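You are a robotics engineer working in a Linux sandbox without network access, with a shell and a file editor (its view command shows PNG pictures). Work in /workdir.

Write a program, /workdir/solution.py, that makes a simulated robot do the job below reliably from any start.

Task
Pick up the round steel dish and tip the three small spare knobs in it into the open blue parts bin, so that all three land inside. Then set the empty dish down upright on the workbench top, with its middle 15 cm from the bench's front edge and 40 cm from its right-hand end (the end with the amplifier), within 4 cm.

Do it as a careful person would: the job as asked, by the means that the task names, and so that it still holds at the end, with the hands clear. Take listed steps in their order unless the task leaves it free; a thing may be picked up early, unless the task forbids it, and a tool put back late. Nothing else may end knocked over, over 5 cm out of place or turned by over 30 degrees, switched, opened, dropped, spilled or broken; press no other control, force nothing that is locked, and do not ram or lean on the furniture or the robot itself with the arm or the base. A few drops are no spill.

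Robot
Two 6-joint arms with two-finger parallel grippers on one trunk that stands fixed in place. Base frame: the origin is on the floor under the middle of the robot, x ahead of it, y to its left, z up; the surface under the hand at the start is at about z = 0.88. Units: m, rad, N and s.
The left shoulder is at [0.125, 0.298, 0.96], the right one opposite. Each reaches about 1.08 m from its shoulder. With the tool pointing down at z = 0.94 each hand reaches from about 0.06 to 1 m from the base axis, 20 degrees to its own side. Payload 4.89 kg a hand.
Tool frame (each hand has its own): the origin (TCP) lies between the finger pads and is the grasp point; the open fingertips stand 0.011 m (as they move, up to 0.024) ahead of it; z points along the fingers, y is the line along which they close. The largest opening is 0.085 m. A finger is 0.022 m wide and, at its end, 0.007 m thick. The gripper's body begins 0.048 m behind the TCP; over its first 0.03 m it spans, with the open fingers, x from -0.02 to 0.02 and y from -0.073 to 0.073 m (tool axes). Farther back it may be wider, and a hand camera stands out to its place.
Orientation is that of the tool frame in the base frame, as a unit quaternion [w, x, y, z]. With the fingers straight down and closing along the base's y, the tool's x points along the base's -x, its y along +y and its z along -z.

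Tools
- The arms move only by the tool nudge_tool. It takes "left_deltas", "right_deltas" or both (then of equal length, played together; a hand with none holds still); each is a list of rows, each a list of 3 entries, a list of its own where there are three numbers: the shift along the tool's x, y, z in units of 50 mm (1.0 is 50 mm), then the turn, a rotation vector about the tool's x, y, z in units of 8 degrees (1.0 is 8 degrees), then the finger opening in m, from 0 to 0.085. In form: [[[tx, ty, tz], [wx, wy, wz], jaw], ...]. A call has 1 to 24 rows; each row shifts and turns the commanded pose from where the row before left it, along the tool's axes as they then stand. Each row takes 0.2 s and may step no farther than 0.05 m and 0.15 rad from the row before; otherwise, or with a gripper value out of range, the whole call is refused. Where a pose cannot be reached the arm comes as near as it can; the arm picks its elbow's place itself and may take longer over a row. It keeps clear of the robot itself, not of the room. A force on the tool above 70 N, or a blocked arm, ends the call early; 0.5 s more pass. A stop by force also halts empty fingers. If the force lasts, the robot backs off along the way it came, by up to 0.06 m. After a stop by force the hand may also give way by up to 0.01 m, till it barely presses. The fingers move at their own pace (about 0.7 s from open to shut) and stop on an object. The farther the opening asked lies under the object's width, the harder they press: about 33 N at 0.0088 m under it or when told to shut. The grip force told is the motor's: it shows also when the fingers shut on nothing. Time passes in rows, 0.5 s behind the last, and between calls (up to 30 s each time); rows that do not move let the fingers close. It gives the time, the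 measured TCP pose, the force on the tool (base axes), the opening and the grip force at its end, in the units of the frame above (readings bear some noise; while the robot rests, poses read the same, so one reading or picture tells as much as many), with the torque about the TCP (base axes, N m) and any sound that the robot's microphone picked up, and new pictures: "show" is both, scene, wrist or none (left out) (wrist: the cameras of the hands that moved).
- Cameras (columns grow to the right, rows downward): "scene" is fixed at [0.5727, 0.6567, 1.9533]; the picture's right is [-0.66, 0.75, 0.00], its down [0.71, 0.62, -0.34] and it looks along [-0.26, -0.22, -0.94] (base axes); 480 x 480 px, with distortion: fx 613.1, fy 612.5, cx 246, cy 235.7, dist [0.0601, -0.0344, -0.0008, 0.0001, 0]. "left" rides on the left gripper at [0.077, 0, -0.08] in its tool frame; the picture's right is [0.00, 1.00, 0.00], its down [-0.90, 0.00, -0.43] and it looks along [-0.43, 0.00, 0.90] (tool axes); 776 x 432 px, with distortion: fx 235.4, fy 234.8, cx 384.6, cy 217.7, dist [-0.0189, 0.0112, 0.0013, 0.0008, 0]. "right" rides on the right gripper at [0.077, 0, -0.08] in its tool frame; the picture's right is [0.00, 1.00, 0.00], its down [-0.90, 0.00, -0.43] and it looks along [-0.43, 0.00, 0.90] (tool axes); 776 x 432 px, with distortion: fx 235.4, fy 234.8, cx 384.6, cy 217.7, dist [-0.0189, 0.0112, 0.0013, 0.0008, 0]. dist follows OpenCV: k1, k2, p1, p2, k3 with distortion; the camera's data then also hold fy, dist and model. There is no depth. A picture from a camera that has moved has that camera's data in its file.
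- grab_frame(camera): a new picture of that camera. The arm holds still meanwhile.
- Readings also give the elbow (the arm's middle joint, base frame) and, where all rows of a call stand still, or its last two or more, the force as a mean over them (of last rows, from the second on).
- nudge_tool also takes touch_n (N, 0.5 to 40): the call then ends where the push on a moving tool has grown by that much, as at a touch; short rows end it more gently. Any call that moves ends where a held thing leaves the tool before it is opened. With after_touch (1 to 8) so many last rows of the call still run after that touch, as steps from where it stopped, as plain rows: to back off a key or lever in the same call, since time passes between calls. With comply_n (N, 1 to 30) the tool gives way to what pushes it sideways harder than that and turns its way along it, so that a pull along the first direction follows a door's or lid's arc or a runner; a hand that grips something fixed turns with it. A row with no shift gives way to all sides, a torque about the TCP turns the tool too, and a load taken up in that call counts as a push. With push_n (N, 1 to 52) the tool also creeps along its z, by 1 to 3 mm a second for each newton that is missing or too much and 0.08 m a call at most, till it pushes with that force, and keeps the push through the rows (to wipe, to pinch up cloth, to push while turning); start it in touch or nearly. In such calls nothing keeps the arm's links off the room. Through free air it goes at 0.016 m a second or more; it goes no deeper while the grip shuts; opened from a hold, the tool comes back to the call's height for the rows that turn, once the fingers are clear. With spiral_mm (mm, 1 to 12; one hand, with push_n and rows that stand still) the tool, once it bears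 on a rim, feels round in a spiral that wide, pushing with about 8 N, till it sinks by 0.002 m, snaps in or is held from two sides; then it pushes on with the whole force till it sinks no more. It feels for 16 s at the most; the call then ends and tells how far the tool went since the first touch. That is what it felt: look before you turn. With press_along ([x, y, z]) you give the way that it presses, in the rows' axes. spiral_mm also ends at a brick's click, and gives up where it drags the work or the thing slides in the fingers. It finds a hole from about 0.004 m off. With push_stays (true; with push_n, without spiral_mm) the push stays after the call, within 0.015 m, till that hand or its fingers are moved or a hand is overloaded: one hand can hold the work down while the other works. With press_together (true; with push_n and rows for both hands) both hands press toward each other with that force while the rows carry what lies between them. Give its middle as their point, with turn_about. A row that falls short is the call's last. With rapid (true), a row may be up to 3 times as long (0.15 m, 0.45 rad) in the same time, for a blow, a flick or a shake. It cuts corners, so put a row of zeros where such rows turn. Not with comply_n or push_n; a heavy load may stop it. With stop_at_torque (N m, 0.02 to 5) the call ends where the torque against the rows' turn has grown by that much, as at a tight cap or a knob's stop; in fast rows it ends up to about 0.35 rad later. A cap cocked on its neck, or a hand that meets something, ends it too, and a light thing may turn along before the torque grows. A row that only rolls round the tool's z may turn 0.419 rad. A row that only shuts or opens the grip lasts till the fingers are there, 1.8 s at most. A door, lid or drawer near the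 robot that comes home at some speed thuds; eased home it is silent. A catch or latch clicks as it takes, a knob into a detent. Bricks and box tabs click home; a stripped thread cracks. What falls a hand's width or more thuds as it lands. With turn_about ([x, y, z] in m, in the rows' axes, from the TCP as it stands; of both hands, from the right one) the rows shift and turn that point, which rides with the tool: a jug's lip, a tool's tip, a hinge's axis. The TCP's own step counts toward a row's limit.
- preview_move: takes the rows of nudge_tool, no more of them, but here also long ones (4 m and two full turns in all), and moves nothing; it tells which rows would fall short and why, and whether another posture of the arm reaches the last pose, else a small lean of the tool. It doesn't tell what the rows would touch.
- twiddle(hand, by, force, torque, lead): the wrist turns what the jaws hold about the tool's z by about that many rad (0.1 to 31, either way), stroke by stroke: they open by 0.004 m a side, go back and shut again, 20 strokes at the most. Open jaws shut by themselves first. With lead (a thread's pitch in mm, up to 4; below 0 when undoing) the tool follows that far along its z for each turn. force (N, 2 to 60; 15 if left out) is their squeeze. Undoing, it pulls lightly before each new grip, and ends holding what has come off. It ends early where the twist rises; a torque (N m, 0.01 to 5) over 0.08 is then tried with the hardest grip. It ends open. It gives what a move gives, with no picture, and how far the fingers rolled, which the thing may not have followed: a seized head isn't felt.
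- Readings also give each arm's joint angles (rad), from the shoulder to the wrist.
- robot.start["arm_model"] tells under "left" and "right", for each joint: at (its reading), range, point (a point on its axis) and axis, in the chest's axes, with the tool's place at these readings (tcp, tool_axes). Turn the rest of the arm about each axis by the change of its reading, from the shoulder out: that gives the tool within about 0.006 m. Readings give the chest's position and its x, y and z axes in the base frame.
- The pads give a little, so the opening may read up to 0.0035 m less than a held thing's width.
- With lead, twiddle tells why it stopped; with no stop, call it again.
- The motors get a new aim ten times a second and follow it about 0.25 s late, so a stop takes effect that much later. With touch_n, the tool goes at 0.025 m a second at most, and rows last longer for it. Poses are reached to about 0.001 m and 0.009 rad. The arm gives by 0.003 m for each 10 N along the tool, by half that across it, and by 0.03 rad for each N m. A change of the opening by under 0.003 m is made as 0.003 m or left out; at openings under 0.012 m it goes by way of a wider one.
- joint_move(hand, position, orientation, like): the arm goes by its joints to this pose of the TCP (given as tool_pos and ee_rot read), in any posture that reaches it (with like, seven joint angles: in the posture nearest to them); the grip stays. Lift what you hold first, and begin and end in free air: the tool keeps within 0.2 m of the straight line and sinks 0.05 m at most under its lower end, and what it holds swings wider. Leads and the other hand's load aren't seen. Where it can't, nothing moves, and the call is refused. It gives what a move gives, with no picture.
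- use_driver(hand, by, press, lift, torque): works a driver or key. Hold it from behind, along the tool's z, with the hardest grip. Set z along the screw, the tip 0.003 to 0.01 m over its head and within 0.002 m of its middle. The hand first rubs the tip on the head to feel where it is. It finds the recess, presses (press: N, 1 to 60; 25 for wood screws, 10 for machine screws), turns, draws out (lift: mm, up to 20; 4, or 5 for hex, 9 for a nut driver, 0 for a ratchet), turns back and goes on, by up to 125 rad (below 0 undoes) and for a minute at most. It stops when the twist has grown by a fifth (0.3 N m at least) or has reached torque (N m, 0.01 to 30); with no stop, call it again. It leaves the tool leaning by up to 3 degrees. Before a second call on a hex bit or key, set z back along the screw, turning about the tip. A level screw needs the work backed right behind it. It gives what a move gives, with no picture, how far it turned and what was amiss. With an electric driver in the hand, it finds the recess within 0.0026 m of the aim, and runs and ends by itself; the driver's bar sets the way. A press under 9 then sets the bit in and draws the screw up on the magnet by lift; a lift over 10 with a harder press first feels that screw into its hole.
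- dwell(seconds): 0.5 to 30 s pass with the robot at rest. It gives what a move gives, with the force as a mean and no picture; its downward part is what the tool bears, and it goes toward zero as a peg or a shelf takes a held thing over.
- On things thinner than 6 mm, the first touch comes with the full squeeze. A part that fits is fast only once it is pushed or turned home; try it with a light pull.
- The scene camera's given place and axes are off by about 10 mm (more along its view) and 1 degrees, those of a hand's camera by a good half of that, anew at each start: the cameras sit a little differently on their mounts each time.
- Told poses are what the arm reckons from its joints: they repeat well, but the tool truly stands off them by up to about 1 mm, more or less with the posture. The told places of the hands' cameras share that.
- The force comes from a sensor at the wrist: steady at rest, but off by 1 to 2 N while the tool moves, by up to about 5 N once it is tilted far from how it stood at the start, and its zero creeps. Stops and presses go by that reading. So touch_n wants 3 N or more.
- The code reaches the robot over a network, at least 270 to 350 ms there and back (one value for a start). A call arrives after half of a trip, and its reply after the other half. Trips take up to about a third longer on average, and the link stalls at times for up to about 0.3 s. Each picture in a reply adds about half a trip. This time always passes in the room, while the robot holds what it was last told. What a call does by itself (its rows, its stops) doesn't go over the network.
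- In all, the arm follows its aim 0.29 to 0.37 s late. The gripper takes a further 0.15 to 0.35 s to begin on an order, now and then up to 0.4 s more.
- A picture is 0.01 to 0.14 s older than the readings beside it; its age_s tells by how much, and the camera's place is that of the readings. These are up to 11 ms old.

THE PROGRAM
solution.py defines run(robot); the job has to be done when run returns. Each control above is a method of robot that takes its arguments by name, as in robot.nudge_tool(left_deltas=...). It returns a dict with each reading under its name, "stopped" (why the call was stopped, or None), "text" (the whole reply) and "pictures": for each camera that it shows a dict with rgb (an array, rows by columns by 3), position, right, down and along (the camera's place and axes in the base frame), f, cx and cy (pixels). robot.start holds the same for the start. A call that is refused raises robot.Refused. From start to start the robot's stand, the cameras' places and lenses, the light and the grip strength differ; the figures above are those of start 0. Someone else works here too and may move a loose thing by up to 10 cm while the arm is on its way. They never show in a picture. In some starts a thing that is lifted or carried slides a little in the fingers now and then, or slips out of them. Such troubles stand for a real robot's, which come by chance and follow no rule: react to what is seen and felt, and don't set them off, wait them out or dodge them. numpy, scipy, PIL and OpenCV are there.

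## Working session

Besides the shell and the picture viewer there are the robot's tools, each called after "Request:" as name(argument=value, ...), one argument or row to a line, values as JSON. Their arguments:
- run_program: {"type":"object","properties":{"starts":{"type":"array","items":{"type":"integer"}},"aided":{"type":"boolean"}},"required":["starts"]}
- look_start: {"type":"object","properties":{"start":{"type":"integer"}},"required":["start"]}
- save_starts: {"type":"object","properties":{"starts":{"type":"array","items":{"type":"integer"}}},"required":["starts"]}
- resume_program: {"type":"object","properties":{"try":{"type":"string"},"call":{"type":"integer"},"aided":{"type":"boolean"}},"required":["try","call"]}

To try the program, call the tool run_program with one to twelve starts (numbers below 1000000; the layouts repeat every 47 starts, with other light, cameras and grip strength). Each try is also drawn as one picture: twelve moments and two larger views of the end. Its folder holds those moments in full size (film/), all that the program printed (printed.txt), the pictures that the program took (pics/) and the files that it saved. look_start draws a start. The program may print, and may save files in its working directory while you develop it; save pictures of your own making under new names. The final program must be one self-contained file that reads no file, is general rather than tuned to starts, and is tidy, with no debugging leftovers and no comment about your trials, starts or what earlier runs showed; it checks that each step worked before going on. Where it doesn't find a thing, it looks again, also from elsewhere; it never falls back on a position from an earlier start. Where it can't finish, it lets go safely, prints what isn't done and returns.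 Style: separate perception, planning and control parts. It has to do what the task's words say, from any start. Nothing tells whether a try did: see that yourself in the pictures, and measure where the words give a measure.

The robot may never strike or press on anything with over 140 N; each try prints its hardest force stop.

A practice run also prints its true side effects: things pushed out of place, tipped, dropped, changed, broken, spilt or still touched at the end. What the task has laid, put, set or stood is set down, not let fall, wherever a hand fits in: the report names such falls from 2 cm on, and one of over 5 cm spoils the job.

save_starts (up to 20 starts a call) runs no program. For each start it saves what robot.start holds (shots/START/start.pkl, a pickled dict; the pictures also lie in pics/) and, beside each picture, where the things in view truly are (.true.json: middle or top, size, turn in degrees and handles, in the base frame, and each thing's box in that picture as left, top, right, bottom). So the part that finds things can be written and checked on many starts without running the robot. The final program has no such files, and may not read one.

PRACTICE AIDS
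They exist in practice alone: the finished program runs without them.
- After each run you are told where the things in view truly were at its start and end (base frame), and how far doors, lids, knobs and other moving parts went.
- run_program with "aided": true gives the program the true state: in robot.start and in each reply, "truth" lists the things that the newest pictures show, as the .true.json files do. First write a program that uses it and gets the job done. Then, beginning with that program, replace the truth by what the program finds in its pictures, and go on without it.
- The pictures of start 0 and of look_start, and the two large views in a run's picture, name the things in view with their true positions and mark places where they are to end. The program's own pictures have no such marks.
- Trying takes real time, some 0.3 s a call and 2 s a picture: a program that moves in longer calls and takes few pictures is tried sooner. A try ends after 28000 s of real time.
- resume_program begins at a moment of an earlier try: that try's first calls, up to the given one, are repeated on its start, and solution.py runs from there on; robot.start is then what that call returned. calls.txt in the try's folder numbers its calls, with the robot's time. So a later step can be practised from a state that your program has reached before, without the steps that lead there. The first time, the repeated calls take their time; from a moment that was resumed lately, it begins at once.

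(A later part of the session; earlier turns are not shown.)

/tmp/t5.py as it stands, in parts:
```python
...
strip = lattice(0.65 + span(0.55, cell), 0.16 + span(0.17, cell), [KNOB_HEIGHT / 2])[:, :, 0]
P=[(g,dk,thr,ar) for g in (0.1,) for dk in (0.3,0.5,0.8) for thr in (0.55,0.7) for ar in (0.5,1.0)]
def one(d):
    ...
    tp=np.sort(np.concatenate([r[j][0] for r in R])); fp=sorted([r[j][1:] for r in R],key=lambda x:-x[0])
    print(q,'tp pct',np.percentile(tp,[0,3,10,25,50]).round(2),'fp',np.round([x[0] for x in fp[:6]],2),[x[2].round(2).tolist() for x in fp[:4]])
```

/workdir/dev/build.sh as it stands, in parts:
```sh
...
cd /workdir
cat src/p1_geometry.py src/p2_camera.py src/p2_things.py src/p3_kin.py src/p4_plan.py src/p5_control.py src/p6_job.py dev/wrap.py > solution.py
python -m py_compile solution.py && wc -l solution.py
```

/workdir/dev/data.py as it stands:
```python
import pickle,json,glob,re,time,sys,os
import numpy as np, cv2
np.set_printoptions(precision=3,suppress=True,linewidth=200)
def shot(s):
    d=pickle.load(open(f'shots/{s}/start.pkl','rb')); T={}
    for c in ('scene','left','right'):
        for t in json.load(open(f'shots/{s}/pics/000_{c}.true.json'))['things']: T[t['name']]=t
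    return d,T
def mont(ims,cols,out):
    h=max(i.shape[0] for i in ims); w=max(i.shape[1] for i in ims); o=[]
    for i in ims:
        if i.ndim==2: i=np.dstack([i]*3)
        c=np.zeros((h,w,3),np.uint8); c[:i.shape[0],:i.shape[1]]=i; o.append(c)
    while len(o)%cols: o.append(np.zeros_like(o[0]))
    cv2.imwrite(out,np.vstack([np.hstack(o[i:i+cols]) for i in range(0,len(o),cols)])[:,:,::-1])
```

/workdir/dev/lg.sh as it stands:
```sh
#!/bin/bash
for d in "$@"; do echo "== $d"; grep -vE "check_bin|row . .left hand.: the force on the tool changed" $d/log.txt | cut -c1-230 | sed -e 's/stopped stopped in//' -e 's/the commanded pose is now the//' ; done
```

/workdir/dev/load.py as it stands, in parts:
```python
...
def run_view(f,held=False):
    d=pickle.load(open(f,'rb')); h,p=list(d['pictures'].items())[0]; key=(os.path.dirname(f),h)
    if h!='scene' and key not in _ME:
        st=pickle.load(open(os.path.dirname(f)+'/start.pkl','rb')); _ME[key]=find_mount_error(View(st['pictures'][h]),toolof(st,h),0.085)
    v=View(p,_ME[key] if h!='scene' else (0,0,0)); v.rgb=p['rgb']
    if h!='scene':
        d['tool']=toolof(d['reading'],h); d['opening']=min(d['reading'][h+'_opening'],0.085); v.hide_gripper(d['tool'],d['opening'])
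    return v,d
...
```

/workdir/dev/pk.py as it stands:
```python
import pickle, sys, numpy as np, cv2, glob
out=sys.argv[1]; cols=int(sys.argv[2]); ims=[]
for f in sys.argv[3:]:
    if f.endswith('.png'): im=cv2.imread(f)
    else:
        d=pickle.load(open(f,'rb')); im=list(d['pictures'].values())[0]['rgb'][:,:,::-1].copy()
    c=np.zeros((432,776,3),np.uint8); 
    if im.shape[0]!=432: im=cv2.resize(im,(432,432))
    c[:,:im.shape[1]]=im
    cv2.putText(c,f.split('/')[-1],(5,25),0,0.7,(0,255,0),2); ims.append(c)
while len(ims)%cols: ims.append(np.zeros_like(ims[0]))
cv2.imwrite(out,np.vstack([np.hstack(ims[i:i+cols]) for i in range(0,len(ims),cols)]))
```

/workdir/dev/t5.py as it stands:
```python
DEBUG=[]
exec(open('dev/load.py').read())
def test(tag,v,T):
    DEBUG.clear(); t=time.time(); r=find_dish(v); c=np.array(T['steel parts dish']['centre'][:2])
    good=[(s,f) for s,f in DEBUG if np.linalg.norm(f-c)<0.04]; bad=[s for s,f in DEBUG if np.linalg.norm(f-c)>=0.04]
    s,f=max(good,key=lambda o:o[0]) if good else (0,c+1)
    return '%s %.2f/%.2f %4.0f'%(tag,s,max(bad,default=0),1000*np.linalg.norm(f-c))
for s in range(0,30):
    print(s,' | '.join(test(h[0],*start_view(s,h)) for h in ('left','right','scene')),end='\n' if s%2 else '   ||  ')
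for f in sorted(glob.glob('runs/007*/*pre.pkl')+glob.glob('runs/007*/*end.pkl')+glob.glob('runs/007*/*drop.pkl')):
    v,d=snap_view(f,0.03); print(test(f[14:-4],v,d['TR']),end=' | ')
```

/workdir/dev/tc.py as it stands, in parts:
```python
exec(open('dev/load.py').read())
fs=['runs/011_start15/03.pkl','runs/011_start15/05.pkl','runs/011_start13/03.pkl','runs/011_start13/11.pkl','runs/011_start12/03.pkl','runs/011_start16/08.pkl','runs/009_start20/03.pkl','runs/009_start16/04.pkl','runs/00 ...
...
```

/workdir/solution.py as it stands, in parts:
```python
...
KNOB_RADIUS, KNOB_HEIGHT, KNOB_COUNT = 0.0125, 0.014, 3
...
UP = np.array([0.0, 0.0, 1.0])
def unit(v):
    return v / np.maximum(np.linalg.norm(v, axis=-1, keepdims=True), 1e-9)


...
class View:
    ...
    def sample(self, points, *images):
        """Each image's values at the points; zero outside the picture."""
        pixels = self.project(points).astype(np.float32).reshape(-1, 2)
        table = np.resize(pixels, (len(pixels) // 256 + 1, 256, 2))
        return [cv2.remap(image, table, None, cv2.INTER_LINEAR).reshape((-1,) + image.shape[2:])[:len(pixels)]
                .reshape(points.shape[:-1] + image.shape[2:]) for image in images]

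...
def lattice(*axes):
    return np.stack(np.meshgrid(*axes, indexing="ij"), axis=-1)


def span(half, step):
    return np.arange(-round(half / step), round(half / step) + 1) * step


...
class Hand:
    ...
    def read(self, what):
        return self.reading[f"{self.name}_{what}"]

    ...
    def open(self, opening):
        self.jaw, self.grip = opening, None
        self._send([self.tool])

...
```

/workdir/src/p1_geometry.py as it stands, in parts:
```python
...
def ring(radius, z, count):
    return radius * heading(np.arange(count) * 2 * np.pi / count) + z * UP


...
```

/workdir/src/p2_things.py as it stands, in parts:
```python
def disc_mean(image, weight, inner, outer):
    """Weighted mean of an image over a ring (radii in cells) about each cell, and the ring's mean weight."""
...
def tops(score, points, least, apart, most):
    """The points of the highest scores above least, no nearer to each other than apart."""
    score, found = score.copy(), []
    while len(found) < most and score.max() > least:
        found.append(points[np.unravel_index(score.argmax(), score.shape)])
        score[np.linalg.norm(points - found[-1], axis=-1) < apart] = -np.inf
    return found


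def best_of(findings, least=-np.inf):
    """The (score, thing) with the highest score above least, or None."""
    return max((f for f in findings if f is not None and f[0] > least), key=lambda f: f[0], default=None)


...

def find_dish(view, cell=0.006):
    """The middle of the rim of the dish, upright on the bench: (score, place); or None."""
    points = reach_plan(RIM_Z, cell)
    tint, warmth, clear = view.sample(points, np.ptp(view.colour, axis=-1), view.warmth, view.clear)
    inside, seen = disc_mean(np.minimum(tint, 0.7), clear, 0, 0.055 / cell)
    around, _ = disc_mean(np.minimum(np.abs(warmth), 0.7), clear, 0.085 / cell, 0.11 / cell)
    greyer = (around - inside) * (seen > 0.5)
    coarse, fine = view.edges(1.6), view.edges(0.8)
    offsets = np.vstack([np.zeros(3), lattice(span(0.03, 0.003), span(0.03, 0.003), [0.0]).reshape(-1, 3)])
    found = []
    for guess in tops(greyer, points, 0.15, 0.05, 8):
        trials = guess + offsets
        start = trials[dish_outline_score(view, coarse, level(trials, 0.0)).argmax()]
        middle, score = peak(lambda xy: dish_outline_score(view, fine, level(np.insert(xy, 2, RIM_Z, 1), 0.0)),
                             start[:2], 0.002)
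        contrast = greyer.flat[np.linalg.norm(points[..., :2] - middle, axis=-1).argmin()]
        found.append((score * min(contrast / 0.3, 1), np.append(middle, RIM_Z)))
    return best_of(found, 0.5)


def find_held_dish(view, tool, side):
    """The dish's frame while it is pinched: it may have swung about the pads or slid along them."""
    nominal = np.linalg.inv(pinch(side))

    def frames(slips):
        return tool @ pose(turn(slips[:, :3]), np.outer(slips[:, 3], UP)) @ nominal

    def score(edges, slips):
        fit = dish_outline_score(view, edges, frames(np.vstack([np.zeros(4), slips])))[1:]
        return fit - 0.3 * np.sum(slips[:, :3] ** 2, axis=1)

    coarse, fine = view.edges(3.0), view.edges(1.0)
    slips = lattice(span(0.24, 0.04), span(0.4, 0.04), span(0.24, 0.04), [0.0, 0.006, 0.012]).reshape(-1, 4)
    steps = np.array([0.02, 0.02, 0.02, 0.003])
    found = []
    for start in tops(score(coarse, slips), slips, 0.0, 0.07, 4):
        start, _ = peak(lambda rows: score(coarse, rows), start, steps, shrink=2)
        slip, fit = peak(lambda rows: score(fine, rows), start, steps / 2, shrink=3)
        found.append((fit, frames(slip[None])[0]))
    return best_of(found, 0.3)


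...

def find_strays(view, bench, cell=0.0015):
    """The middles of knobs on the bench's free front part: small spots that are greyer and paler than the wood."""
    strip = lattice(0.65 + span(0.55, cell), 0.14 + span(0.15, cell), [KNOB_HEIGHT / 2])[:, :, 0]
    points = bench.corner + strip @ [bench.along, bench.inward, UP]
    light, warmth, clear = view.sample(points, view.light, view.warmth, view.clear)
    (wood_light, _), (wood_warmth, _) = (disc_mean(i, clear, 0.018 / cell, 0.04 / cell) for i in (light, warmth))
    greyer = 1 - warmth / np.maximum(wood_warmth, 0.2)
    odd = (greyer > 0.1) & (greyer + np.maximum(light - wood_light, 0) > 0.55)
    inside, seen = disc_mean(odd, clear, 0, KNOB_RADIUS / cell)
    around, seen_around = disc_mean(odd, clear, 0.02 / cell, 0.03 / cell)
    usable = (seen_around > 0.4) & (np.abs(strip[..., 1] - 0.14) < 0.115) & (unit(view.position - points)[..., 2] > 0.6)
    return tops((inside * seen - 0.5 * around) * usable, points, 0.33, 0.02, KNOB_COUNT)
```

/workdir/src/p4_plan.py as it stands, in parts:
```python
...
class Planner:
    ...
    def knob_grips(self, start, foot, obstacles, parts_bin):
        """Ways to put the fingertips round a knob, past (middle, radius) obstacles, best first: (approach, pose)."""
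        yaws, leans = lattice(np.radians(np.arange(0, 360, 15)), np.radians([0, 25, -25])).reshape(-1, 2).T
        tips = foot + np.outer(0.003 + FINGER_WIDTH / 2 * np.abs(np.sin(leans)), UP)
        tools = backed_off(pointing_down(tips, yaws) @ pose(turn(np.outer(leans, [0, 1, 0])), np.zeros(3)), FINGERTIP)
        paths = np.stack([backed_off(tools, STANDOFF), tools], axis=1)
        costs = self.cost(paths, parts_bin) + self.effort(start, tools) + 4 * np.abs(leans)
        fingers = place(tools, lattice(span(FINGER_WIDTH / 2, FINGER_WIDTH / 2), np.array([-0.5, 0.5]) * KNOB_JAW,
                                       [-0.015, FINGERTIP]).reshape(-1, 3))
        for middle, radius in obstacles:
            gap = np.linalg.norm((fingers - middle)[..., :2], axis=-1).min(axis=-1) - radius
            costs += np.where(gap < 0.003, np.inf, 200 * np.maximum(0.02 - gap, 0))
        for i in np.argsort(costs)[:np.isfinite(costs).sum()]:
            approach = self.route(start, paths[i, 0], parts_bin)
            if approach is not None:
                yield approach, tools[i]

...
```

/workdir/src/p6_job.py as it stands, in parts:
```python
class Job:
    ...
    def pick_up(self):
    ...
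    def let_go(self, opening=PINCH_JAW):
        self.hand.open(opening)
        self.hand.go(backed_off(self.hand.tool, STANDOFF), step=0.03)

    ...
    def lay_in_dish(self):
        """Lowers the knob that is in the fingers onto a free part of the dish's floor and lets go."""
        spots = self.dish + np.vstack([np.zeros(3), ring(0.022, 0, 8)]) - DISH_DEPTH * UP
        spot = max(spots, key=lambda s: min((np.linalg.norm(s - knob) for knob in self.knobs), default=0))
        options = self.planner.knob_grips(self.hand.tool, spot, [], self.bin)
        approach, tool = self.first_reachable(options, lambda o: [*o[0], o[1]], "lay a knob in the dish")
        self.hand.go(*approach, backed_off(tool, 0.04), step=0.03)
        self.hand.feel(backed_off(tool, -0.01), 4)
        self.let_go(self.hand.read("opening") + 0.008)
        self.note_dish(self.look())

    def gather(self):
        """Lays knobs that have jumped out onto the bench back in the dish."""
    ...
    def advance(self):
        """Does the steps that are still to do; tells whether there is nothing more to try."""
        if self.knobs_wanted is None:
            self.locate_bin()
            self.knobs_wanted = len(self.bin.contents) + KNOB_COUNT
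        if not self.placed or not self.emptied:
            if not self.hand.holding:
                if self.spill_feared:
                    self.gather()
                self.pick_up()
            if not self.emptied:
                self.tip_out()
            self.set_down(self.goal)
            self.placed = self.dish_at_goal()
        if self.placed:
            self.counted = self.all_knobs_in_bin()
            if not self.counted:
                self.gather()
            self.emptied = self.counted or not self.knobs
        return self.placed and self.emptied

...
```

```bash
cd /workdir; sed -i 's/&steep)/\&steep\&(strip[...,0]<1.08))/; s/for dk in (0.3,0.5,0.8) for thr in (0.55,0.7) for ar in (0.5,1.0)/for dk in (0.6,0.9) for thr in (0.55,0.7) for ar in (1.0,2.0)/; s/for x in fp\[:4\]\])/for x in fp[:6]],[x[1][5:] for x in fp[:2]])/' /tmp/t5.py; python /tmp/t5.py
```

```text
(0.1, 0.6, 0.55, 1.0) tp pct [0.33 0.41 0.51 0.65 0.84] fp [0.49 0.41 0.37 0.35 0.31 0.29] [[0.47, 0.16], [0.49, 0.19], [0.61, 0.03], [0.55, 0.21], [0.39, 0.22], [0.55, 0.21]] ['015_start3/14.pkl', '015_start3/34.pkl']
(0.1, 0.6, 0.55, 2.0) tp pct [0.33 0.41 0.51 0.63 0.83] fp [0.38 0.37 0.35 0.33 0.29 0.28] [[0.47, 0.16], [0.49, 0.19], [0.55, 0.21], [0.61, 0.03], [0.55, 0.21], [0.46, 0.16]] ['015_start3/14.pkl', '015_start3/34.pkl']
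(0.1, 0.6, 0.7, 1.0) tp pct [0.14 0.36 0.45 0.6  0.78] fp [0.28 0.26 0.26 0.23 0.2  0.2 ] [[0.39, 0.22], [0.99, 0.29], [0.99, 0.29], [0.48, 0.1], [0.48, 0.1], [0.46, 0.09]] ['015_start1/05.pkl', '012_start21/02.pkl']
(0.1, 0.6, 0.7, 2.0) tp pct [0.14 0.36 0.45 0.58 0.78] fp [0.2  0.2  0.19 0.16 0.15 0.15] [[0.46, 0.09], [0.99, 0.29], [0.99, 0.29], [0.4, 0.09], [0.56, 0.14], [0.39, 0.22]] ['012_start6/05.pkl', '012_start21/02.pkl']
(0.1, 0.9, 0.55, 1.0) tp pct [0.33 0.42 0.53 0.68 0.85] fp [0.55 0.49 0.43 0.4  0.38 0.37] [[0.65, 0.19], [0.47, 0.16], [0.74, 0.12], [0.49, 0.19], [0.34, 0.2], [0.61, 0.03]] ['011_start16/13.pkl', '015_start3/14.pkl']
(0.1, 0.9, 0.55, 2.0) tp pct [0.33 0.42 0.51 0.63 0.84] fp [0.43 0.41 0.37 0.36 0.35 0.35] [[0.74, 0.12], [0.65, 0.19], [0.47, 0.16], [0.34, 0.2], [0.55, 0.21], [0.47, 0.16]] ['015_start1/05.pkl', '011_start16/13.pkl']
(0.1, 0.9, 0.7, 1.0) tp pct [0.14 0.39 0.49 0.63 0.79] fp [0.33 0.28 0.27 0.26 0.26 0.24] [[0.46, 0.16], [0.39, 0.22], [0.99, 0.29], [0.99, 0.29], [0.47, 0.16], [0.48, 0.1]] ['012_start5/08.pkl', '015_start1/05.pkl']
(0.1, 0.9, 0.7, 2.0) tp pct [0.14 0.38 0.49 0.59 0.79] fp [0.33 0.26 0.22 0.21 0.2  0.19] [[0.46, 0.16], [0.47, 0.16], [0.56, 0.14], [0.46, 0.09], [0.99, 0.29], [0.99, 0.29]] ['012_start5/08.pkl', '012_start26/08.pkl']
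```

```bash
cd /workdir; cat > dev/sub.py <<'EOF'
def sub(f,a,b):
    s=open(f).read(); assert s.count(a)==1,(f,a,s.count(a)); open(f,'w').write(s.replace(a,b))
EOF
python - <<'EOF'
exec(open('dev/sub.py').read())
s=open('src/p2_things.py').read()
i=s.index('def find_strays')
s=s[:i]+'''def find_strays(view, bench, cell=0.0015):
    """The middles of knobs on the bench's free front part: small spots, greyer and paler or darker than the wood."""
    strip = lattice(0.6 + span(0.52, cell), 0.16 + span(0.17, cell), [KNOB_HEIGHT / 2])[:, :, 0]
    points = bench.corner + strip @ [bench.along, bench.inward, UP]
    light, warmth, clear = view.sample(points, view.light, view.warmth, view.clear)
    (wood_light, _), (wood_warmth, _) = (disc_mean(i, clear, 0.018 / cell, 0.04 / cell) for i in (light, warmth))
    greyer, paler = 1 - warmth / np.maximum(wood_warmth, 0.2), light - wood_light
    odd = (greyer > 0.1) & (greyer + np.maximum(paler, -0.7 * paler) > 0.7)
    inside, seen = disc_mean(odd, clear, 0, KNOB_RADIUS / cell)
    around, seen_around = disc_mean(odd, clear, 0.02 / cell, 0.03 / cell)
    off_border = ndimage.binary_erosion(np.ones_like(odd), iterations=round(0.035 / cell))
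    usable = off_border & (seen_around > 0.4) & (unit(view.position - points)[..., 2] > 0.6)
    return tops((inside * seen - 1.5 * around) * usable, points, 0.32, 0.02, KNOB_COUNT)
'''
open('src/p2_things.py','w').write(s)
sub('src/p6_job.py','''        if not self.placed or not self.emptied:
            if not self.hand.holding:
                if self.spill_feared:
                    self.gather()
                self.pick_up()
''','''        if self.spill_feared and not self.hand.holding:
            self.gather()
        if not self.placed or not self.emptied:
            if not self.hand.holding:
                self.pick_up()
''')
sub('src/p6_job.py','''                self.gather()
            self.emptied = self.counted or not self.knobs
''','''                self.emptied, self.spill_feared = not self.knobs, True
                self.gather()
''')
sub('src/p6_job.py','''        self.let_go(self.hand.read("opening") + 0.008)
''','''        self.emptied = False
        self.let_go(self.hand.read("opening") + 0.008)
''')
sub('src/p4_plan.py','''        for middle, radius in obstacles:
            gap = np.linalg.norm((fingers''','''        costs += 100 * np.maximum((fingers - self.bench.corner) @ self.bench.inward - 0.26, 0).max(axis=-1)
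        for middle, radius in obstacles:
            gap = np.linalg.norm((fingers''')
EOF
dev/build.sh; cat dev/spill.py >> solution.py; dev/lg.sh runs/015_start1 runs/015_start3 | cut -c1-130 | grep -v "^t[0-9]* strays \[\]"
```

```text
1385 solution.py
== runs/015_start1
t10 bin 0.95 lead 1079 err [-3.  2.] 0 [[49.0, 0.0], [-30.0, 2.0]]
t21 dish 0.68 knobs 3 err [-0. -2.]
t30 held slip [ 1.  1. -3.] [-0.  0. -2.] true [-3. -1.  1.] o 4.3 F 41
t62 dish 0.80 knobs 1 err [-3. -2.]
t65 strays [[0.669, -0.192, 0.887], [0.588, -0.114, 0.887], [0.662, -0.122, 0.887]]
t68 stray seen off by [3. 7. 0.]
t77 took 0.024
t83  row 11 (left hand): the force on the tool changed by as much as was asked; the   at [ 0.783 -0.013  0.921] open 0.024
t86 dish 0.71 knobs 1 err [-2. -1.]
t89 strays [[0.589, -0.111, 0.887], [0.663, -0.121, 0.887]]
t92 stray seen off by [1. 1. 0.]
t102 took 0.0252
t108  row 11 (left hand): the force on the tool changed by as much as was asked; the   at [0.752 0.019 0.922] open 0.0252
t111 dish 0.72 knobs 2 err [-3. -0.]
t114 strays [[0.662, -0.122, 0.887]]
t117 stray seen off by [2. 0. 0.]
t126 took 0.0228
t132  row 10 (left hand): the force on the tool changed by as much as was asked; the   at [ 0.752 -0.013  0.928] open 0.0228
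t135 dish 0.74 knobs 3 err [-3. -0.]
t142 dish 0.67 knobs 3 err [ 0. -1.]
t151 held slip [ 1.  1. -3.] [-0.  0. -2.] true [-3. -0. -0.] o 2.9 F 39
t159 stage slip [ 2. -0. -3.] [ 0.  0. -1.] true [-3.  0. -0.] o 2.9 F 39 lip [-20.  20.  40.] psi 90 phi -150
t171 poured, knobs 0 slip [ 1.  0. -3.] [-0.  0. -1.] true [-3. -0. -0.] o 2.9 F 39 wh [1, 24, 11] 0 -131.0 bl [-47, 54, 11] 180 -
t178 hover slip [ 1.  0. -3.] [-0.  0. -4.] true [-3. -1.  0.] o 2.9 F 39
t182 down -0.0020 slip [ 2.  2. -4.] [-0.  0. -4.] true [-3.  1. -1.] o 2.9 F 40
t186 dish 0.63 knobs 0 err [-0. -2.]
t195 count 5 of 5 wh [1, 24, 11] 0 -131.0 bl [-47, 54, 11] 180 -102.0 cr [32, 52, 11] 0 106.0 br [-30, 1, 11] 0 -135.0 go [49, 0, 
== runs/015_start3
t10 bin 0.98 lead 1602 err [-0. -1.] 0 [[49.0, 2.0], [-30.0, 2.0]]
t16 dish 0.70 knobs 3 err [0. 1.]
t25 held slip [ 0.  0. -0.] [-0.  0. -1.] true [ 2. -0.  0.] o 5.3 F 27
t56 dish 0.78 knobs 0 err [0. 1.]
t59 strays [[0.484, 0.29, 0.887], [0.413, 0.369, 0.887], [0.465, 0.368, 0.887]]
t64 stray seen off by [-3. 11.  0.]
t72 took 0.0244
t78  row 10 (left hand): the force on the tool changed by as much as was asked; the   at [0.445 0.502 0.922] open 0.0244
t81 dish 0.74 knobs 0 err [-1.  1.]
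t85 strays [[0.413, 0.37, 0.887], [0.464, 0.368, 0.887]]
t89 stray seen off by [49. -2.  0.]
t92 strays [[0.411, 0.372, 0.887], [0.462, 0.367, 0.887]]
t95 stray seen off by [-3.  3.  0.]
t104 took 0.0248
t112 dish 0.72 knobs 1 err [0. 1.]
t116 strays [[0.464, 0.368, 0.887]]
t120 stray seen off by [0. 3. 0.]
t129 took 0.0228
t137 dish 0.74 knobs 2 err [-1.  1.]
t160 dish 0.67 knobs 2 err [1. 1.]
t169 held slip [1. 1. 2.] [-0.  0. -8.] true [ 4. -1.  5.] o 2.8 F 23
t175 stage slip [3. 3. 1.] [ -1.   1. -17.] true [ 2. -0.  9.] o 2.8 F 24 lip [-20.  15.  40.] psi 75 phi 150
t181 hover slip [1. 2. 1.] [ -1.   0. -15.] true [ 2. -1.  9.] o 2.8 F 24
t185 down -0.0019 slip [2. 2. 2.] [ -1.   0. -13.] true [ 1. -1.  9.] o 2.8 F 24
t189 dish 0.67 knobs 2 err [0. 0.]
t192 dish 0.63 knobs 3 err [0. 1.]
t201 held slip [ 1. -0. -1.] [ 0.  0. -2.] true [1. 0. 1.] o 5.3 F 26
t207 stage slip [ 1.  1. -1.] [-0.  0. -5.] true [-0. -1.  3.] o 5.3 F 27 lip [-20.  15.  40.] psi 75 phi 150
t219 poured, knobs 0 slip [1. 5. 1.] [-1.  0. -6.] true [-1. -0.  4.] o 5.3 F 26 wh [-2, 56, 11] 0 1.0 bl [-35, 28, 15] 99 -126.0 
t226  row 23 (left hand): the held thing left the tool;   at [0.511 0.288 0.954] open 0.0
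t233 dish 0.65 knobs 0 err [ 1. -0.]
t237 dish 0.74 knobs 0 err [0. 2.]
t246 held slip [ 1.  0. -1.] [-0.  0. -4.] true [1. 0. 2.] o 2.8 F 24
t249 hover slip [ 1.  0. -1.] [-0.  0. -4.] true [1. 0. 1.] o 2.8 F 24
t253 down -0.0020 slip [ 2.  1. -1.] [-0.  0. -5.] true [0. 0. 1.] o 2.8 F 24
t257 dish 0.74 knobs 0 err [1. 2.]
t262 count 5 of 5 wh [-2, 56, 11] 0 1.0 bl [-35, 28, 15] 99 -126.0 cr [-99, 8, 15] 99 117.0 br [-30, 0, 11] 0 -90.0 go [50, 0, 11]
```

Request:
run_program(
  starts=[0,2,4,7],
  aided=true,
)

```text
start 0: the program ran to its end; ended at 114 s after 66 calls; force stops 0; side effects: none; picture: runs/016_start0/film.png
truly, at the start (base frame, m): steel parts dish middle [0.44, 0.45, 0.901], turned -90.0 degrees; knob bin middle [0.45, 0.7, 0.942], turned 0.0 degrees; white spare knob middle [0.44, 0.475, 0.901], turned -90.0 degrees; black spare knob middle [0.46, 0.43, 0.901], turned -90.0 degrees; cream spare knob middle [0.42, 0.43, 0.901], turned -90.0 degrees; workbench top top [0.735, 0.56, 0.88], turned -90.0 degrees
truly, at the end (base frame, m): steel parts dish middle [0.439, 0.23, 0.901], turned -59.0 degrees; knob bin middle [0.45, 0.7, 0.942], turned 0.0 degrees; white spare knob middle [0.42, 0.681, 0.891], turned -23.0 degrees; black spare knob middle [0.418, 0.723, 0.891], turned -80.0 degrees; cream spare knob middle [0.404, 0.744, 0.891], turned -37.0 degrees; workbench top top [0.735, 0.56, 0.88], turned -90.0 degrees; brown spare knob middle [0.45, 0.67, 0.891], turned -90.0 degrees; gold spare knob middle [0.45, 0.75, 0.891], turned -90.0 degrees; blue plectrum middle [0.61, 0.809, 0.881], turned 10.0 degrees; red plectrum middle [0.614, 0.845, 0.881], turned -60.0 degrees; wire offcut middle [0.682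, 0.79, 0.882], turned -50.0 degrees; green nine-volt battery middle [0.691, 0.578, 0.888], turned -75.0 degrees; desoldering wick middle [0.642, 0.914, 0.884], turned -20.0 degrees
truly, parts that move: battery test key slides from 0 (shut) to 2 (open) mm: -0 at the start, -0 to -0 on the way, -0 at the end
Trouble: the dish slipped out of the fingers.
Trouble: the dish slipped out of the fingers.
Done: the three knobs are in the bin and the empty dish stands at its place.

start 2: the program ran to its end; ended at 209 s after 122 calls; force stops 0; side effects: none; picture: runs/016_start2/film.png
truly, at the start (base frame, m): steel parts dish middle [0.735, 0.043, 0.901], turned -135.0 degrees; knob bin middle [0.919, 0.212, 0.942], turned -45.0 degrees; white spare knob middle [0.753, 0.06, 0.901], turned -135.0 degrees; black spare knob middle [0.735, 0.014, 0.901], turned -135.0 degrees; cream spare knob middle [0.707, 0.043, 0.901], turned -135.0 degrees; workbench top top [1.022, -0.088, 0.88], turned -135.0 degrees
truly, at the end (base frame, m): steel parts dish middle [0.572, -0.119, 0.901], turned -131.0 degrees; knob bin middle [0.919, 0.212, 0.942], turned -45.0 degrees; white spare knob middle [0.875, 0.212, 0.891], turned 93.0 degrees; black spare knob middle [0.842, 0.215, 0.895], turned 102.0 degrees; cream spare knob middle [0.947, 0.255, 0.895], turned -175.0 degrees; workbench top top [1.022, -0.088, 0.88], turned -135.0 degrees; brown spare knob middle [0.898, 0.191, 0.891], turned -135.0 degrees; gold spare knob middle [0.966, 0.244, 0.891], turned -132.0 degrees; blue plectrum middle [1.109, 0.177, 0.881], turned -35.0 degrees; red plectrum middle [1.138, 0.199, 0.881], turned -105.0 degrees; desoldering wick middle [1.206,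 0.228, 0.884], turned -65.0 degrees; green nine-volt battery middle [1.003, -0.044, 0.888], turned -120.0 degrees; red hookup wire middle [1.282, 0.328, 0.908], turned -135.0 degrees
truly, parts that move: battery test key slides from 0 (shut) to 2 (open) mm: -0 at the start, -0 to -0 on the way, -0 at the end; second bench drawer slides from 0 (shut) to 360 (open) mm: 0 at the start, 0 to 0 on the way, 0 at the end; bottom bench drawer slides from 0 (shut) to 360 (open) mm: 0 at the start, 0 to 0 on the way, 0 at the end
Trouble: the dish slipped out of the fingers.
Done: the three knobs are in the bin and the empty dish stands at its place.

start 4: the program ran to its end; ended at 961 s after 509 calls; force stops 0; side effects: none; picture: runs/016_start4/film.png
truly, at the start (base frame, m): steel parts dish middle [0.7, 0.007, 0.901], turned -135.0 degrees; knob bin middle [0.884, 0.177, 0.942], turned -45.0 degrees; white spare knob middle [0.718, 0.025, 0.901], turned -135.0 degrees; black spare knob middle [0.7, -0.021, 0.901], turned -135.0 degrees; cream spare knob middle [0.672, 0.007, 0.901], turned -135.0 degrees; workbench top top [0.986, -0.124, 0.88], turned -135.0 degrees
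truly, at the end (base frame, m): steel parts dish middle [0.711, 0.009, 0.913], turned -143.0 degrees; knob bin middle [0.884, 0.177, 0.942], turned -45.0 degrees; white spare knob middle [0.761, -0.001, 0.901], turned 143.0 degrees; black spare knob middle [0.673, 0.022, 0.892], turned 179.0 degrees; cream spare knob middle [0.75, -0.021, 0.897], turned 51.0 degrees; workbench top top [0.986, -0.124, 0.88], turned -135.0 degrees; spare guitar neck middle [0.72, -0.238, 0.89], turned -135.0 degrees; green nine-volt battery middle [0.968, -0.079, 0.888], turned -120.0 degrees; brown spare knob middle [0.863, 0.156, 0.891], turned -135.0 degrees; white scratchplate middle [0.942, -0.263, 0.881], turned -135.0 degrees; soft cleaning sponge middle [0.795, -0.42, 0.895]; gold spare knob middle [0.919, 0.212, 0.891], turned -135.0 degrees; battery test key middle [1.08, -0.083, 0.909], slid to -0.0 (shut 0.0, open 0.002); sanding block middle [0.707, -0.509, 0.895], turned -55.0 degrees; white lithium cell middle [1.096, -0.177, 0.917], turned -135.0 degrees
truly, parts that move: battery test key slides from 0 (shut) to 2 (open) mm: -0 at the start, -0 to -0 on the way, -0 at the end; second bench drawer slides from 0 (shut) to 360 (open) mm: 0 at the start, 0 to 0 on the way, 0 at the end
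Trouble: the dish slipped out of the fingers.
Trouble: the fingers can't be brought to the dish.
Trouble: the fingers can't be brought to the dish.
Trouble: the fingers can't be brought to the dish.
Trouble: the fingers can't be brought to the dish.
Trouble: the fingers can't be brought to the dish.
Trouble: the fingers can't be brought to the dish.
Trouble: the fingers can't be brought to the dish.
Trouble: the fingers can't be brought to the dish.
Trouble: the fingers can't be brought to the dish.
Trouble: the fingers can't be brought to the dish.
Trouble: the fingers can't be brought to the dish.
Not done: the three knobs are not all seen in the bin.
Not done: the empty dish is not seen standing at its place on the bench.

start 7: the program ran to its end; ended at 200 s after 104 calls; force stops 0; side effects: none; picture: runs/016_start7/film.png
truly, at the start (base frame, m): steel parts dish middle [0.735, 0.042, 0.901], turned -135.0 degrees; knob bin middle [0.919, 0.212, 0.942], turned -45.0 degrees; white spare knob middle [0.753, 0.06, 0.901], turned -135.0 degrees; black spare knob middle [0.735, 0.014, 0.901], turned -135.0 degrees; cream spare knob middle [0.707, 0.042, 0.901], turned -135.0 degrees; workbench top top [1.022, -0.088, 0.88], turned -135.0 degrees
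truly, at the end (base frame, m): steel parts dish middle [0.577, -0.119, 0.901], turned -123.0 degrees; knob bin middle [0.919, 0.212, 0.942], turned -45.0 degrees; white spare knob middle [0.87, 0.239, 0.891], turned -43.0 degrees; black spare knob middle [0.889, 0.168, 0.891], turned 127.0 degrees; cream spare knob middle [0.932, 0.298, 0.895], turned -138.0 degrees; workbench top top [1.022, -0.088, 0.88], turned -135.0 degrees; gold spare knob middle [0.955, 0.247, 0.891], turned -135.0 degrees; brown spare knob middle [0.899, 0.191, 0.891], turned -135.0 degrees; blue plectrum middle [1.109, 0.176, 0.881], turned -35.0 degrees; red plectrum middle [1.138, 0.199, 0.881], turned -105.0 degrees; wire offcut middle [1.147, 0.112, 0.882], turned -95.0 degrees; desoldering wick middle [1.206, 0.228, 0.884], turned -65.0 degrees; green nine-volt battery middle [1.003, -0.044, 0.888], turned -120.0 degrees; red hookup wire middle [1.282, 0.327, 0.908], turned -135.0 degrees; battery tester middle [1.153, -0.035, 0.893], turned -135.0 degrees
truly, parts that move: battery test key slides from 0 (shut) to 2 (open) mm: -0 at the start, -0 to -0 on the way, -0 at the end; second bench drawer slides from 0 (shut) to 360 (open) mm: 0 at the start, 0 to 0 on the way, 0 at the end
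Trouble: the dish slipped out of the fingers.
Done: the three knobs are in the bin and the empty dish stands at its place.
```

```bash
cd /workdir; dev/lg.sh runs/016_start4 | cut -c1-130 | head -24; dev/lg.sh runs/016_start0 | cut -c1-130 | head -12; python dev/pk.py /tmp/a.png 2 runs/016_start4/0[3-8].pkl
```

```text
== runs/016_start4
t10 bin 0.97 lead 1495 err [ 2. -1.] -0 [[51.0, 0.0], [-29.0, 0.0]]
t20 dish 0.78 knobs 3 err [-0. -1.]
t29 held slip [1. 0. 1.] [-0.  0. -4.] true [ 3.  0. -0.] o 2.9 F 33
t60 dish 0.55 knobs 0 err [ 6. -2.]
t63 strays [[0.548, -0.116, 0.887], [0.587, 0.021, 0.887]]
t67 stray seen off by [2. 4. 0.]
t76 took 0.0244
t88 dish 0.54 knobs 1 err [ 7. -4.]
t92 strays []
t95 strays [[0.589, 0.023, 0.887]]
t98 stray seen off by [-3. -1.  0.]
t107 took 0.0144
t118 dish 0.57 knobs 2 err [5. 0.]
t121 strays []
t124 strays []
t126 strays []
t130 strays []
t133 strays []
t135 strays []
t149 dish 0.53 knobs 2 err [ 6. -1.]
t161 dish 0.54 knobs 2 err [ 5. -0.]
t173 dish 0.54 knobs 2 err [ 6. -0.]
t186 dish 0.52 knobs 2 err [5. 0.]
== runs/016_start0
t13 bin 0.97 lead 757 err [ 2. -3.] -0 [[49.0, 0.0], [-30.0, -0.0]]
t19 dish 0.59 knobs 3 err [ 2. -2.]
t28 held slip [ 1. -1.  4.] [ 0.  0. -4.] true [3. 0. 2.] o 4.8 F 30
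t30  row 4 (left hand): the held thing left the tool;    at [0.513 0.461 1.046] open 0.0
t38 dish 0.76 knobs 3 err [-0. -2.]
t42 dish 0.59 knobs 3 err [-2.  3.]
t52 held slip [ 2.  0. -1.] [-0.  0. -5.] true [-1. -1. -1.] o 5.3 F 31
t59 stage slip [ 1. -2. -1.] [ 0.  0. -6.] true [-1. -1.  2.] o 4.0 F 30 lip [-20.  15.  40.] psi 75 phi 180
t71 poured, knobs 0 slip [ 1. -2. -1.] [ 0.  0. -5.] true [-0.  0.  1.] o 4.0 F 30 wh [-19, 30, 11] 180 -23.0 bl [23, 32, 11] 0 -8
t77  row 23 (left hand): the held thing left the tool;   at [0.505 0.203 0.955] open 0.0
t84 dish 0.68 knobs 0 err [ 2. -3.]
```

View /tmp/a.png

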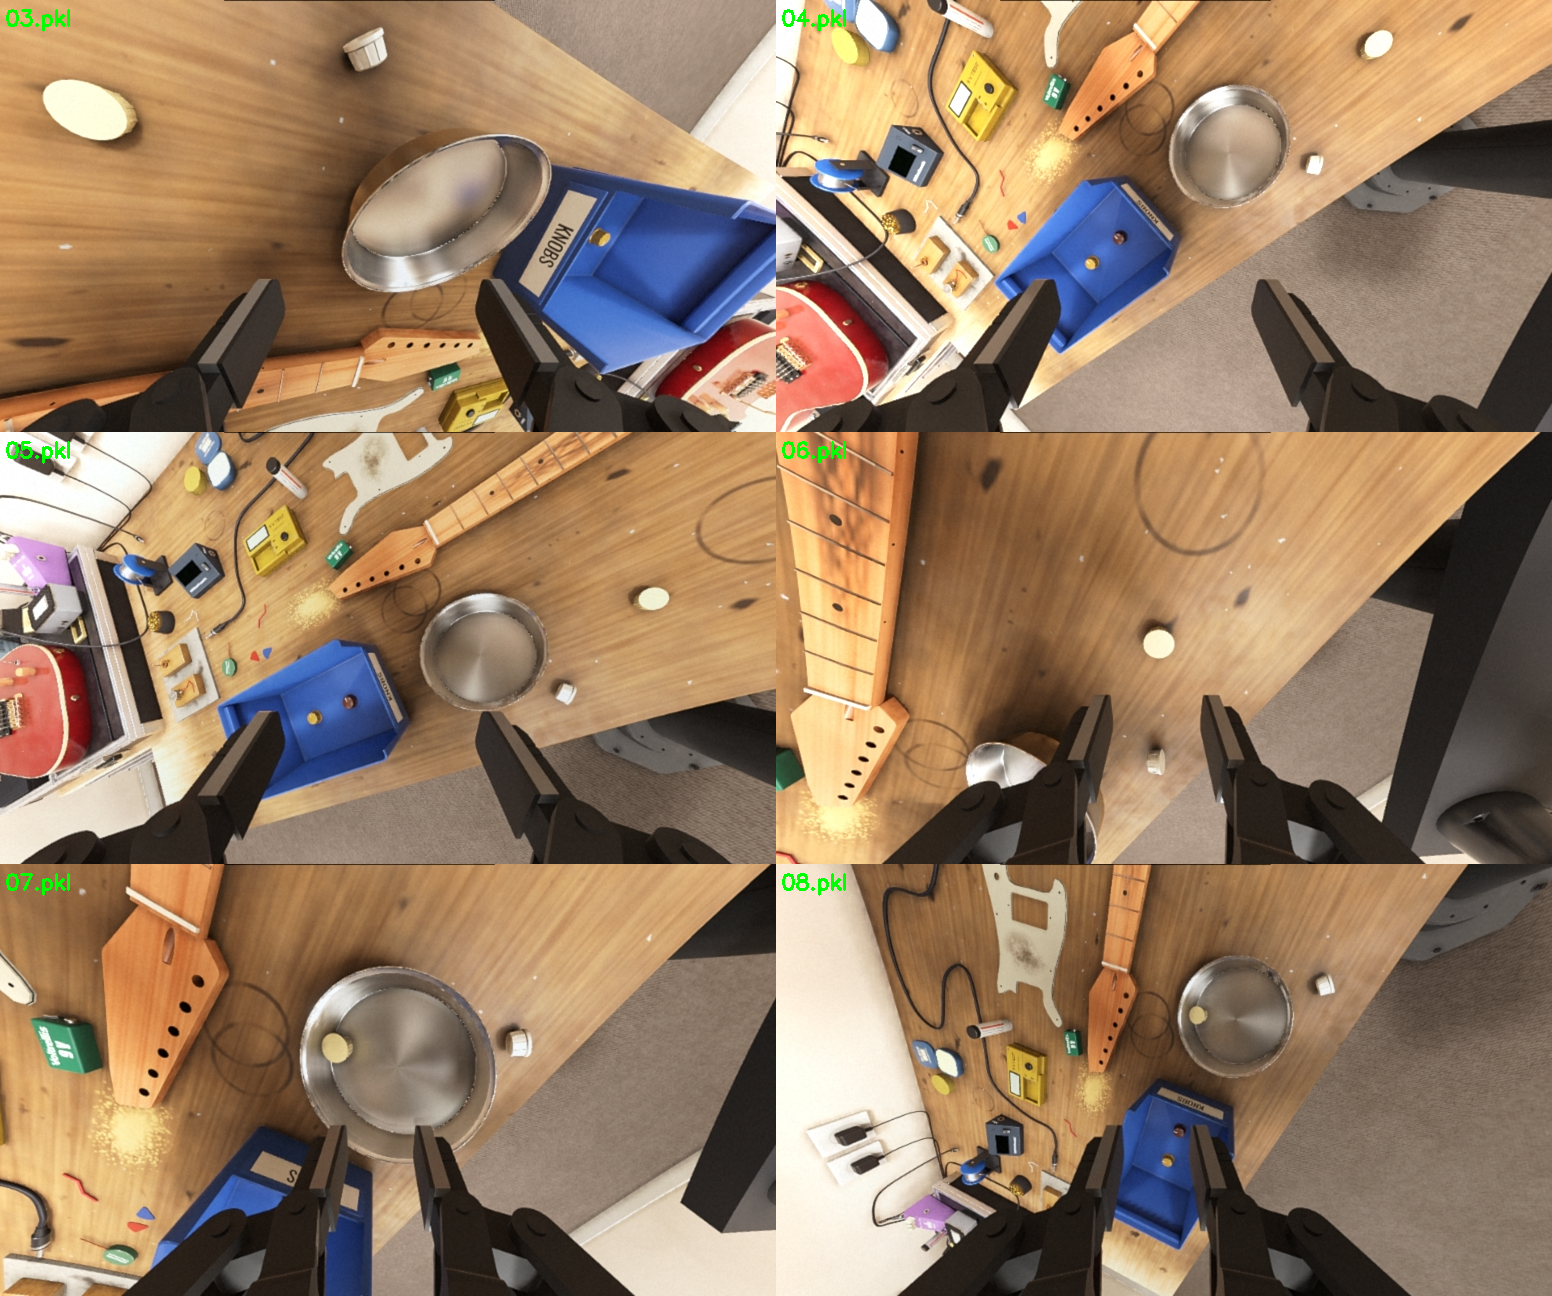

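```bash
cd /workdir; cat > /tmp/t6.py <<'EOF'
exec(open('dev/load.py').read())
src=open('src/p2_things.py').read(); i=src.index('def find_dish('); j=src.index('def find_held_dish')
exec(src[i:j].replace('return best_of(found, 0.5)','return found'))
from multiprocessing import Pool
def one(f):
    cv2.setNumThreads(1)
    v,d=run_view(f)
    if d.get('opening',1)<0.026: return None
    c=np.array(d['TR']['steel parts dish']['centre']); F=find_dish(v)
    t=[(s,np.linalg.norm((p-c)[:2])) for s,p in F if np.linalg.norm((p-c)[:2])<0.03]
    vis=v.sample(c+ring(0.074,0.02,24),v.clear)[0].mean()
    return f,max(t,default=(0,0)),max([s for s,p in F if np.linalg.norm((p-c)[:2])>=0.03],default=0),vis,c[2],'tool' in d
fs=sorted(glob.glob('runs/01[2456]_start*/[0-3][0-9].pkl'))
with Pool(2) as p: R=[r for r in p.map(one,fs) if r]
print('false',[(r[0][5:],round(r[2],2)) for r in sorted(R,key=lambda r:-r[2])[:10]])
print('true low',[(r[0][5:],round(r[1][0],2),round(r[1][1]*1000),round(r[3],2)) for r in sorted([r for r in R if r[3]>0.7 and r[4]<0.905],key=lambda r:r[1][0])[:25]])
print('tilted',[(r[0][-6:-4],round(r[1][0],2),round(r[1][1]*1000),round(r[3],2)) for r in R if r[4]>0.905])
EOF
time python /tmp/t6.py 2>&1 | sed 's/np.float[0-9]*//g'
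```

```text
false [('012_start21/00.pkl', (0.51)), ('012_start28/00.pkl', (0.47)), ('014_start1/10.pkl', (0.46)), ('016_start7/00.pkl', (0.43)), ('012_start29/08.pkl', (0.38)), ('016_start4/31.pkl', (0.38)), ('012_start26/08.pkl', (0.37)), ('014_start0/06.pkl', (0.36)), ('012_start23/00.pkl', (0.34)), ('012_start15/08.pkl', (0.33))]
true low [('014_start2/10.pkl', (0.45), 10, (1.0)), ('014_start1/10.pkl', (0.56), 18, (1.0)), ('015_start0/01.pkl', (0.58), 2, (0.88)), ('014_start0/01.pkl', (0.58), 2, (0.92)), ('016_start0/01.pkl', (0.59), 3, (0.88)), ('016_start0/05.pkl', (0.59), 3, (0.88)), ('012_start21/02.pkl', (0.59), 6, (0.88)), ('012_start26/07.pkl', (0.6), 4, (0.88)), ('012_start27/00.pkl', (0.61), 7, (1.0)), ('012_start24/07.pkl', (0.63), 1, (0.92)), ('012_start22/07.pkl', (0.63), 1, (0.88)), ('015_start1/20.pkl', (0.63), 2, (0.91)), ('015_start2/23.pkl', (0.63), 2, (0.88)), ('015_start3/28.pkl', (0.63), 1, (0.88)), ('014_start3/08.pkl', (0.63), 6, (1.0)), ('012_start27/05.pkl', (0.64), 2, (0.83)), ('016_start7/20.pkl', (0.64), 1, (0.92)), ('012_start5/07.pkl', (0.64), 2, (0.92)), ('014_start1/02.pkl', (0.64), 4, (0.79)), ('012_start25/07.pkl', (0.65), 2, (0.88)), ('015_start3/33.pkl', (0.65), 1, (1.0)), ('016_start2/19.pkl', (0.66), 3, (1.0)), ('014_start2/02.pkl', (0.66), 1, (0.71)), ('016_start2/26.pkl', (0.66), 2, (0.88)), ('012_start23/07.pkl', (0.66), 3, (0.92))]
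tilted [('14', (0.42), 7, (0.92)), ('15', (0.64), 5, (1.0)), ('16', 0, 0, (0.0)), ('17', 0, 0, (0.29)), ('18', 0, 0, (0.0)), ('03', (0.31), 29, (0.92)), ('04', (0.55), 7, (1.0)), ('05', (0.61), 5, (0.88)), ('06', (0.0), 17, (0.42)), ('07', (0.41), 13, (0.83)), ('08', (0.54), 8, (1.0)), ('09', (0.57), 6, (0.88)), ('10', (0.44), 5, (1.0)), ('11', (0.23), 22, (0.92)), ('14', (0.5), 5, (1.0)), ('15', (0.67), 5, (0.88)), ('16', (0.53), 8, (1.0)), ('17', (0.41), 10, (1.0)), ('18', (0.43), 11, (0.5)), ('19', (0.56), 2, (1.0)), ('20', (0.26), 16, (0.88)), ('21', (0.53), 6, (1.0)), ('22', (0.25), 14, (0.88)), ('23', (0.54), 6, (1.0)), ('24', 0, 0, (0.88)), ('25', (0.54), 6, (1.0)), ('26', (0.25), 15, (0.88)), ('27', (0.52), 5, (1.0)), ('28', (0.25), 15, (0.88)), ('29', (0.54), 5, (1.0)), ('30', (0.26), 16, (0.88)), ('31', (0.29), 16, (0.92)), ('32', (0.52), 5, (1.0)), ('33', (0.21), 16, (0.88)), ('34', (0.56), 5, (1.0)), ('35', (0.26), 15, (0.89)), ('36', (0.56), 5, (1.0)), ('37', (0.26), 15, (0.88)), ('38', (0.54), 5, (1.0)), ('39', (0.24), 15, (0.88))]
real	0m40.205s
user	1m12.242s
sys	0m4.411s
```

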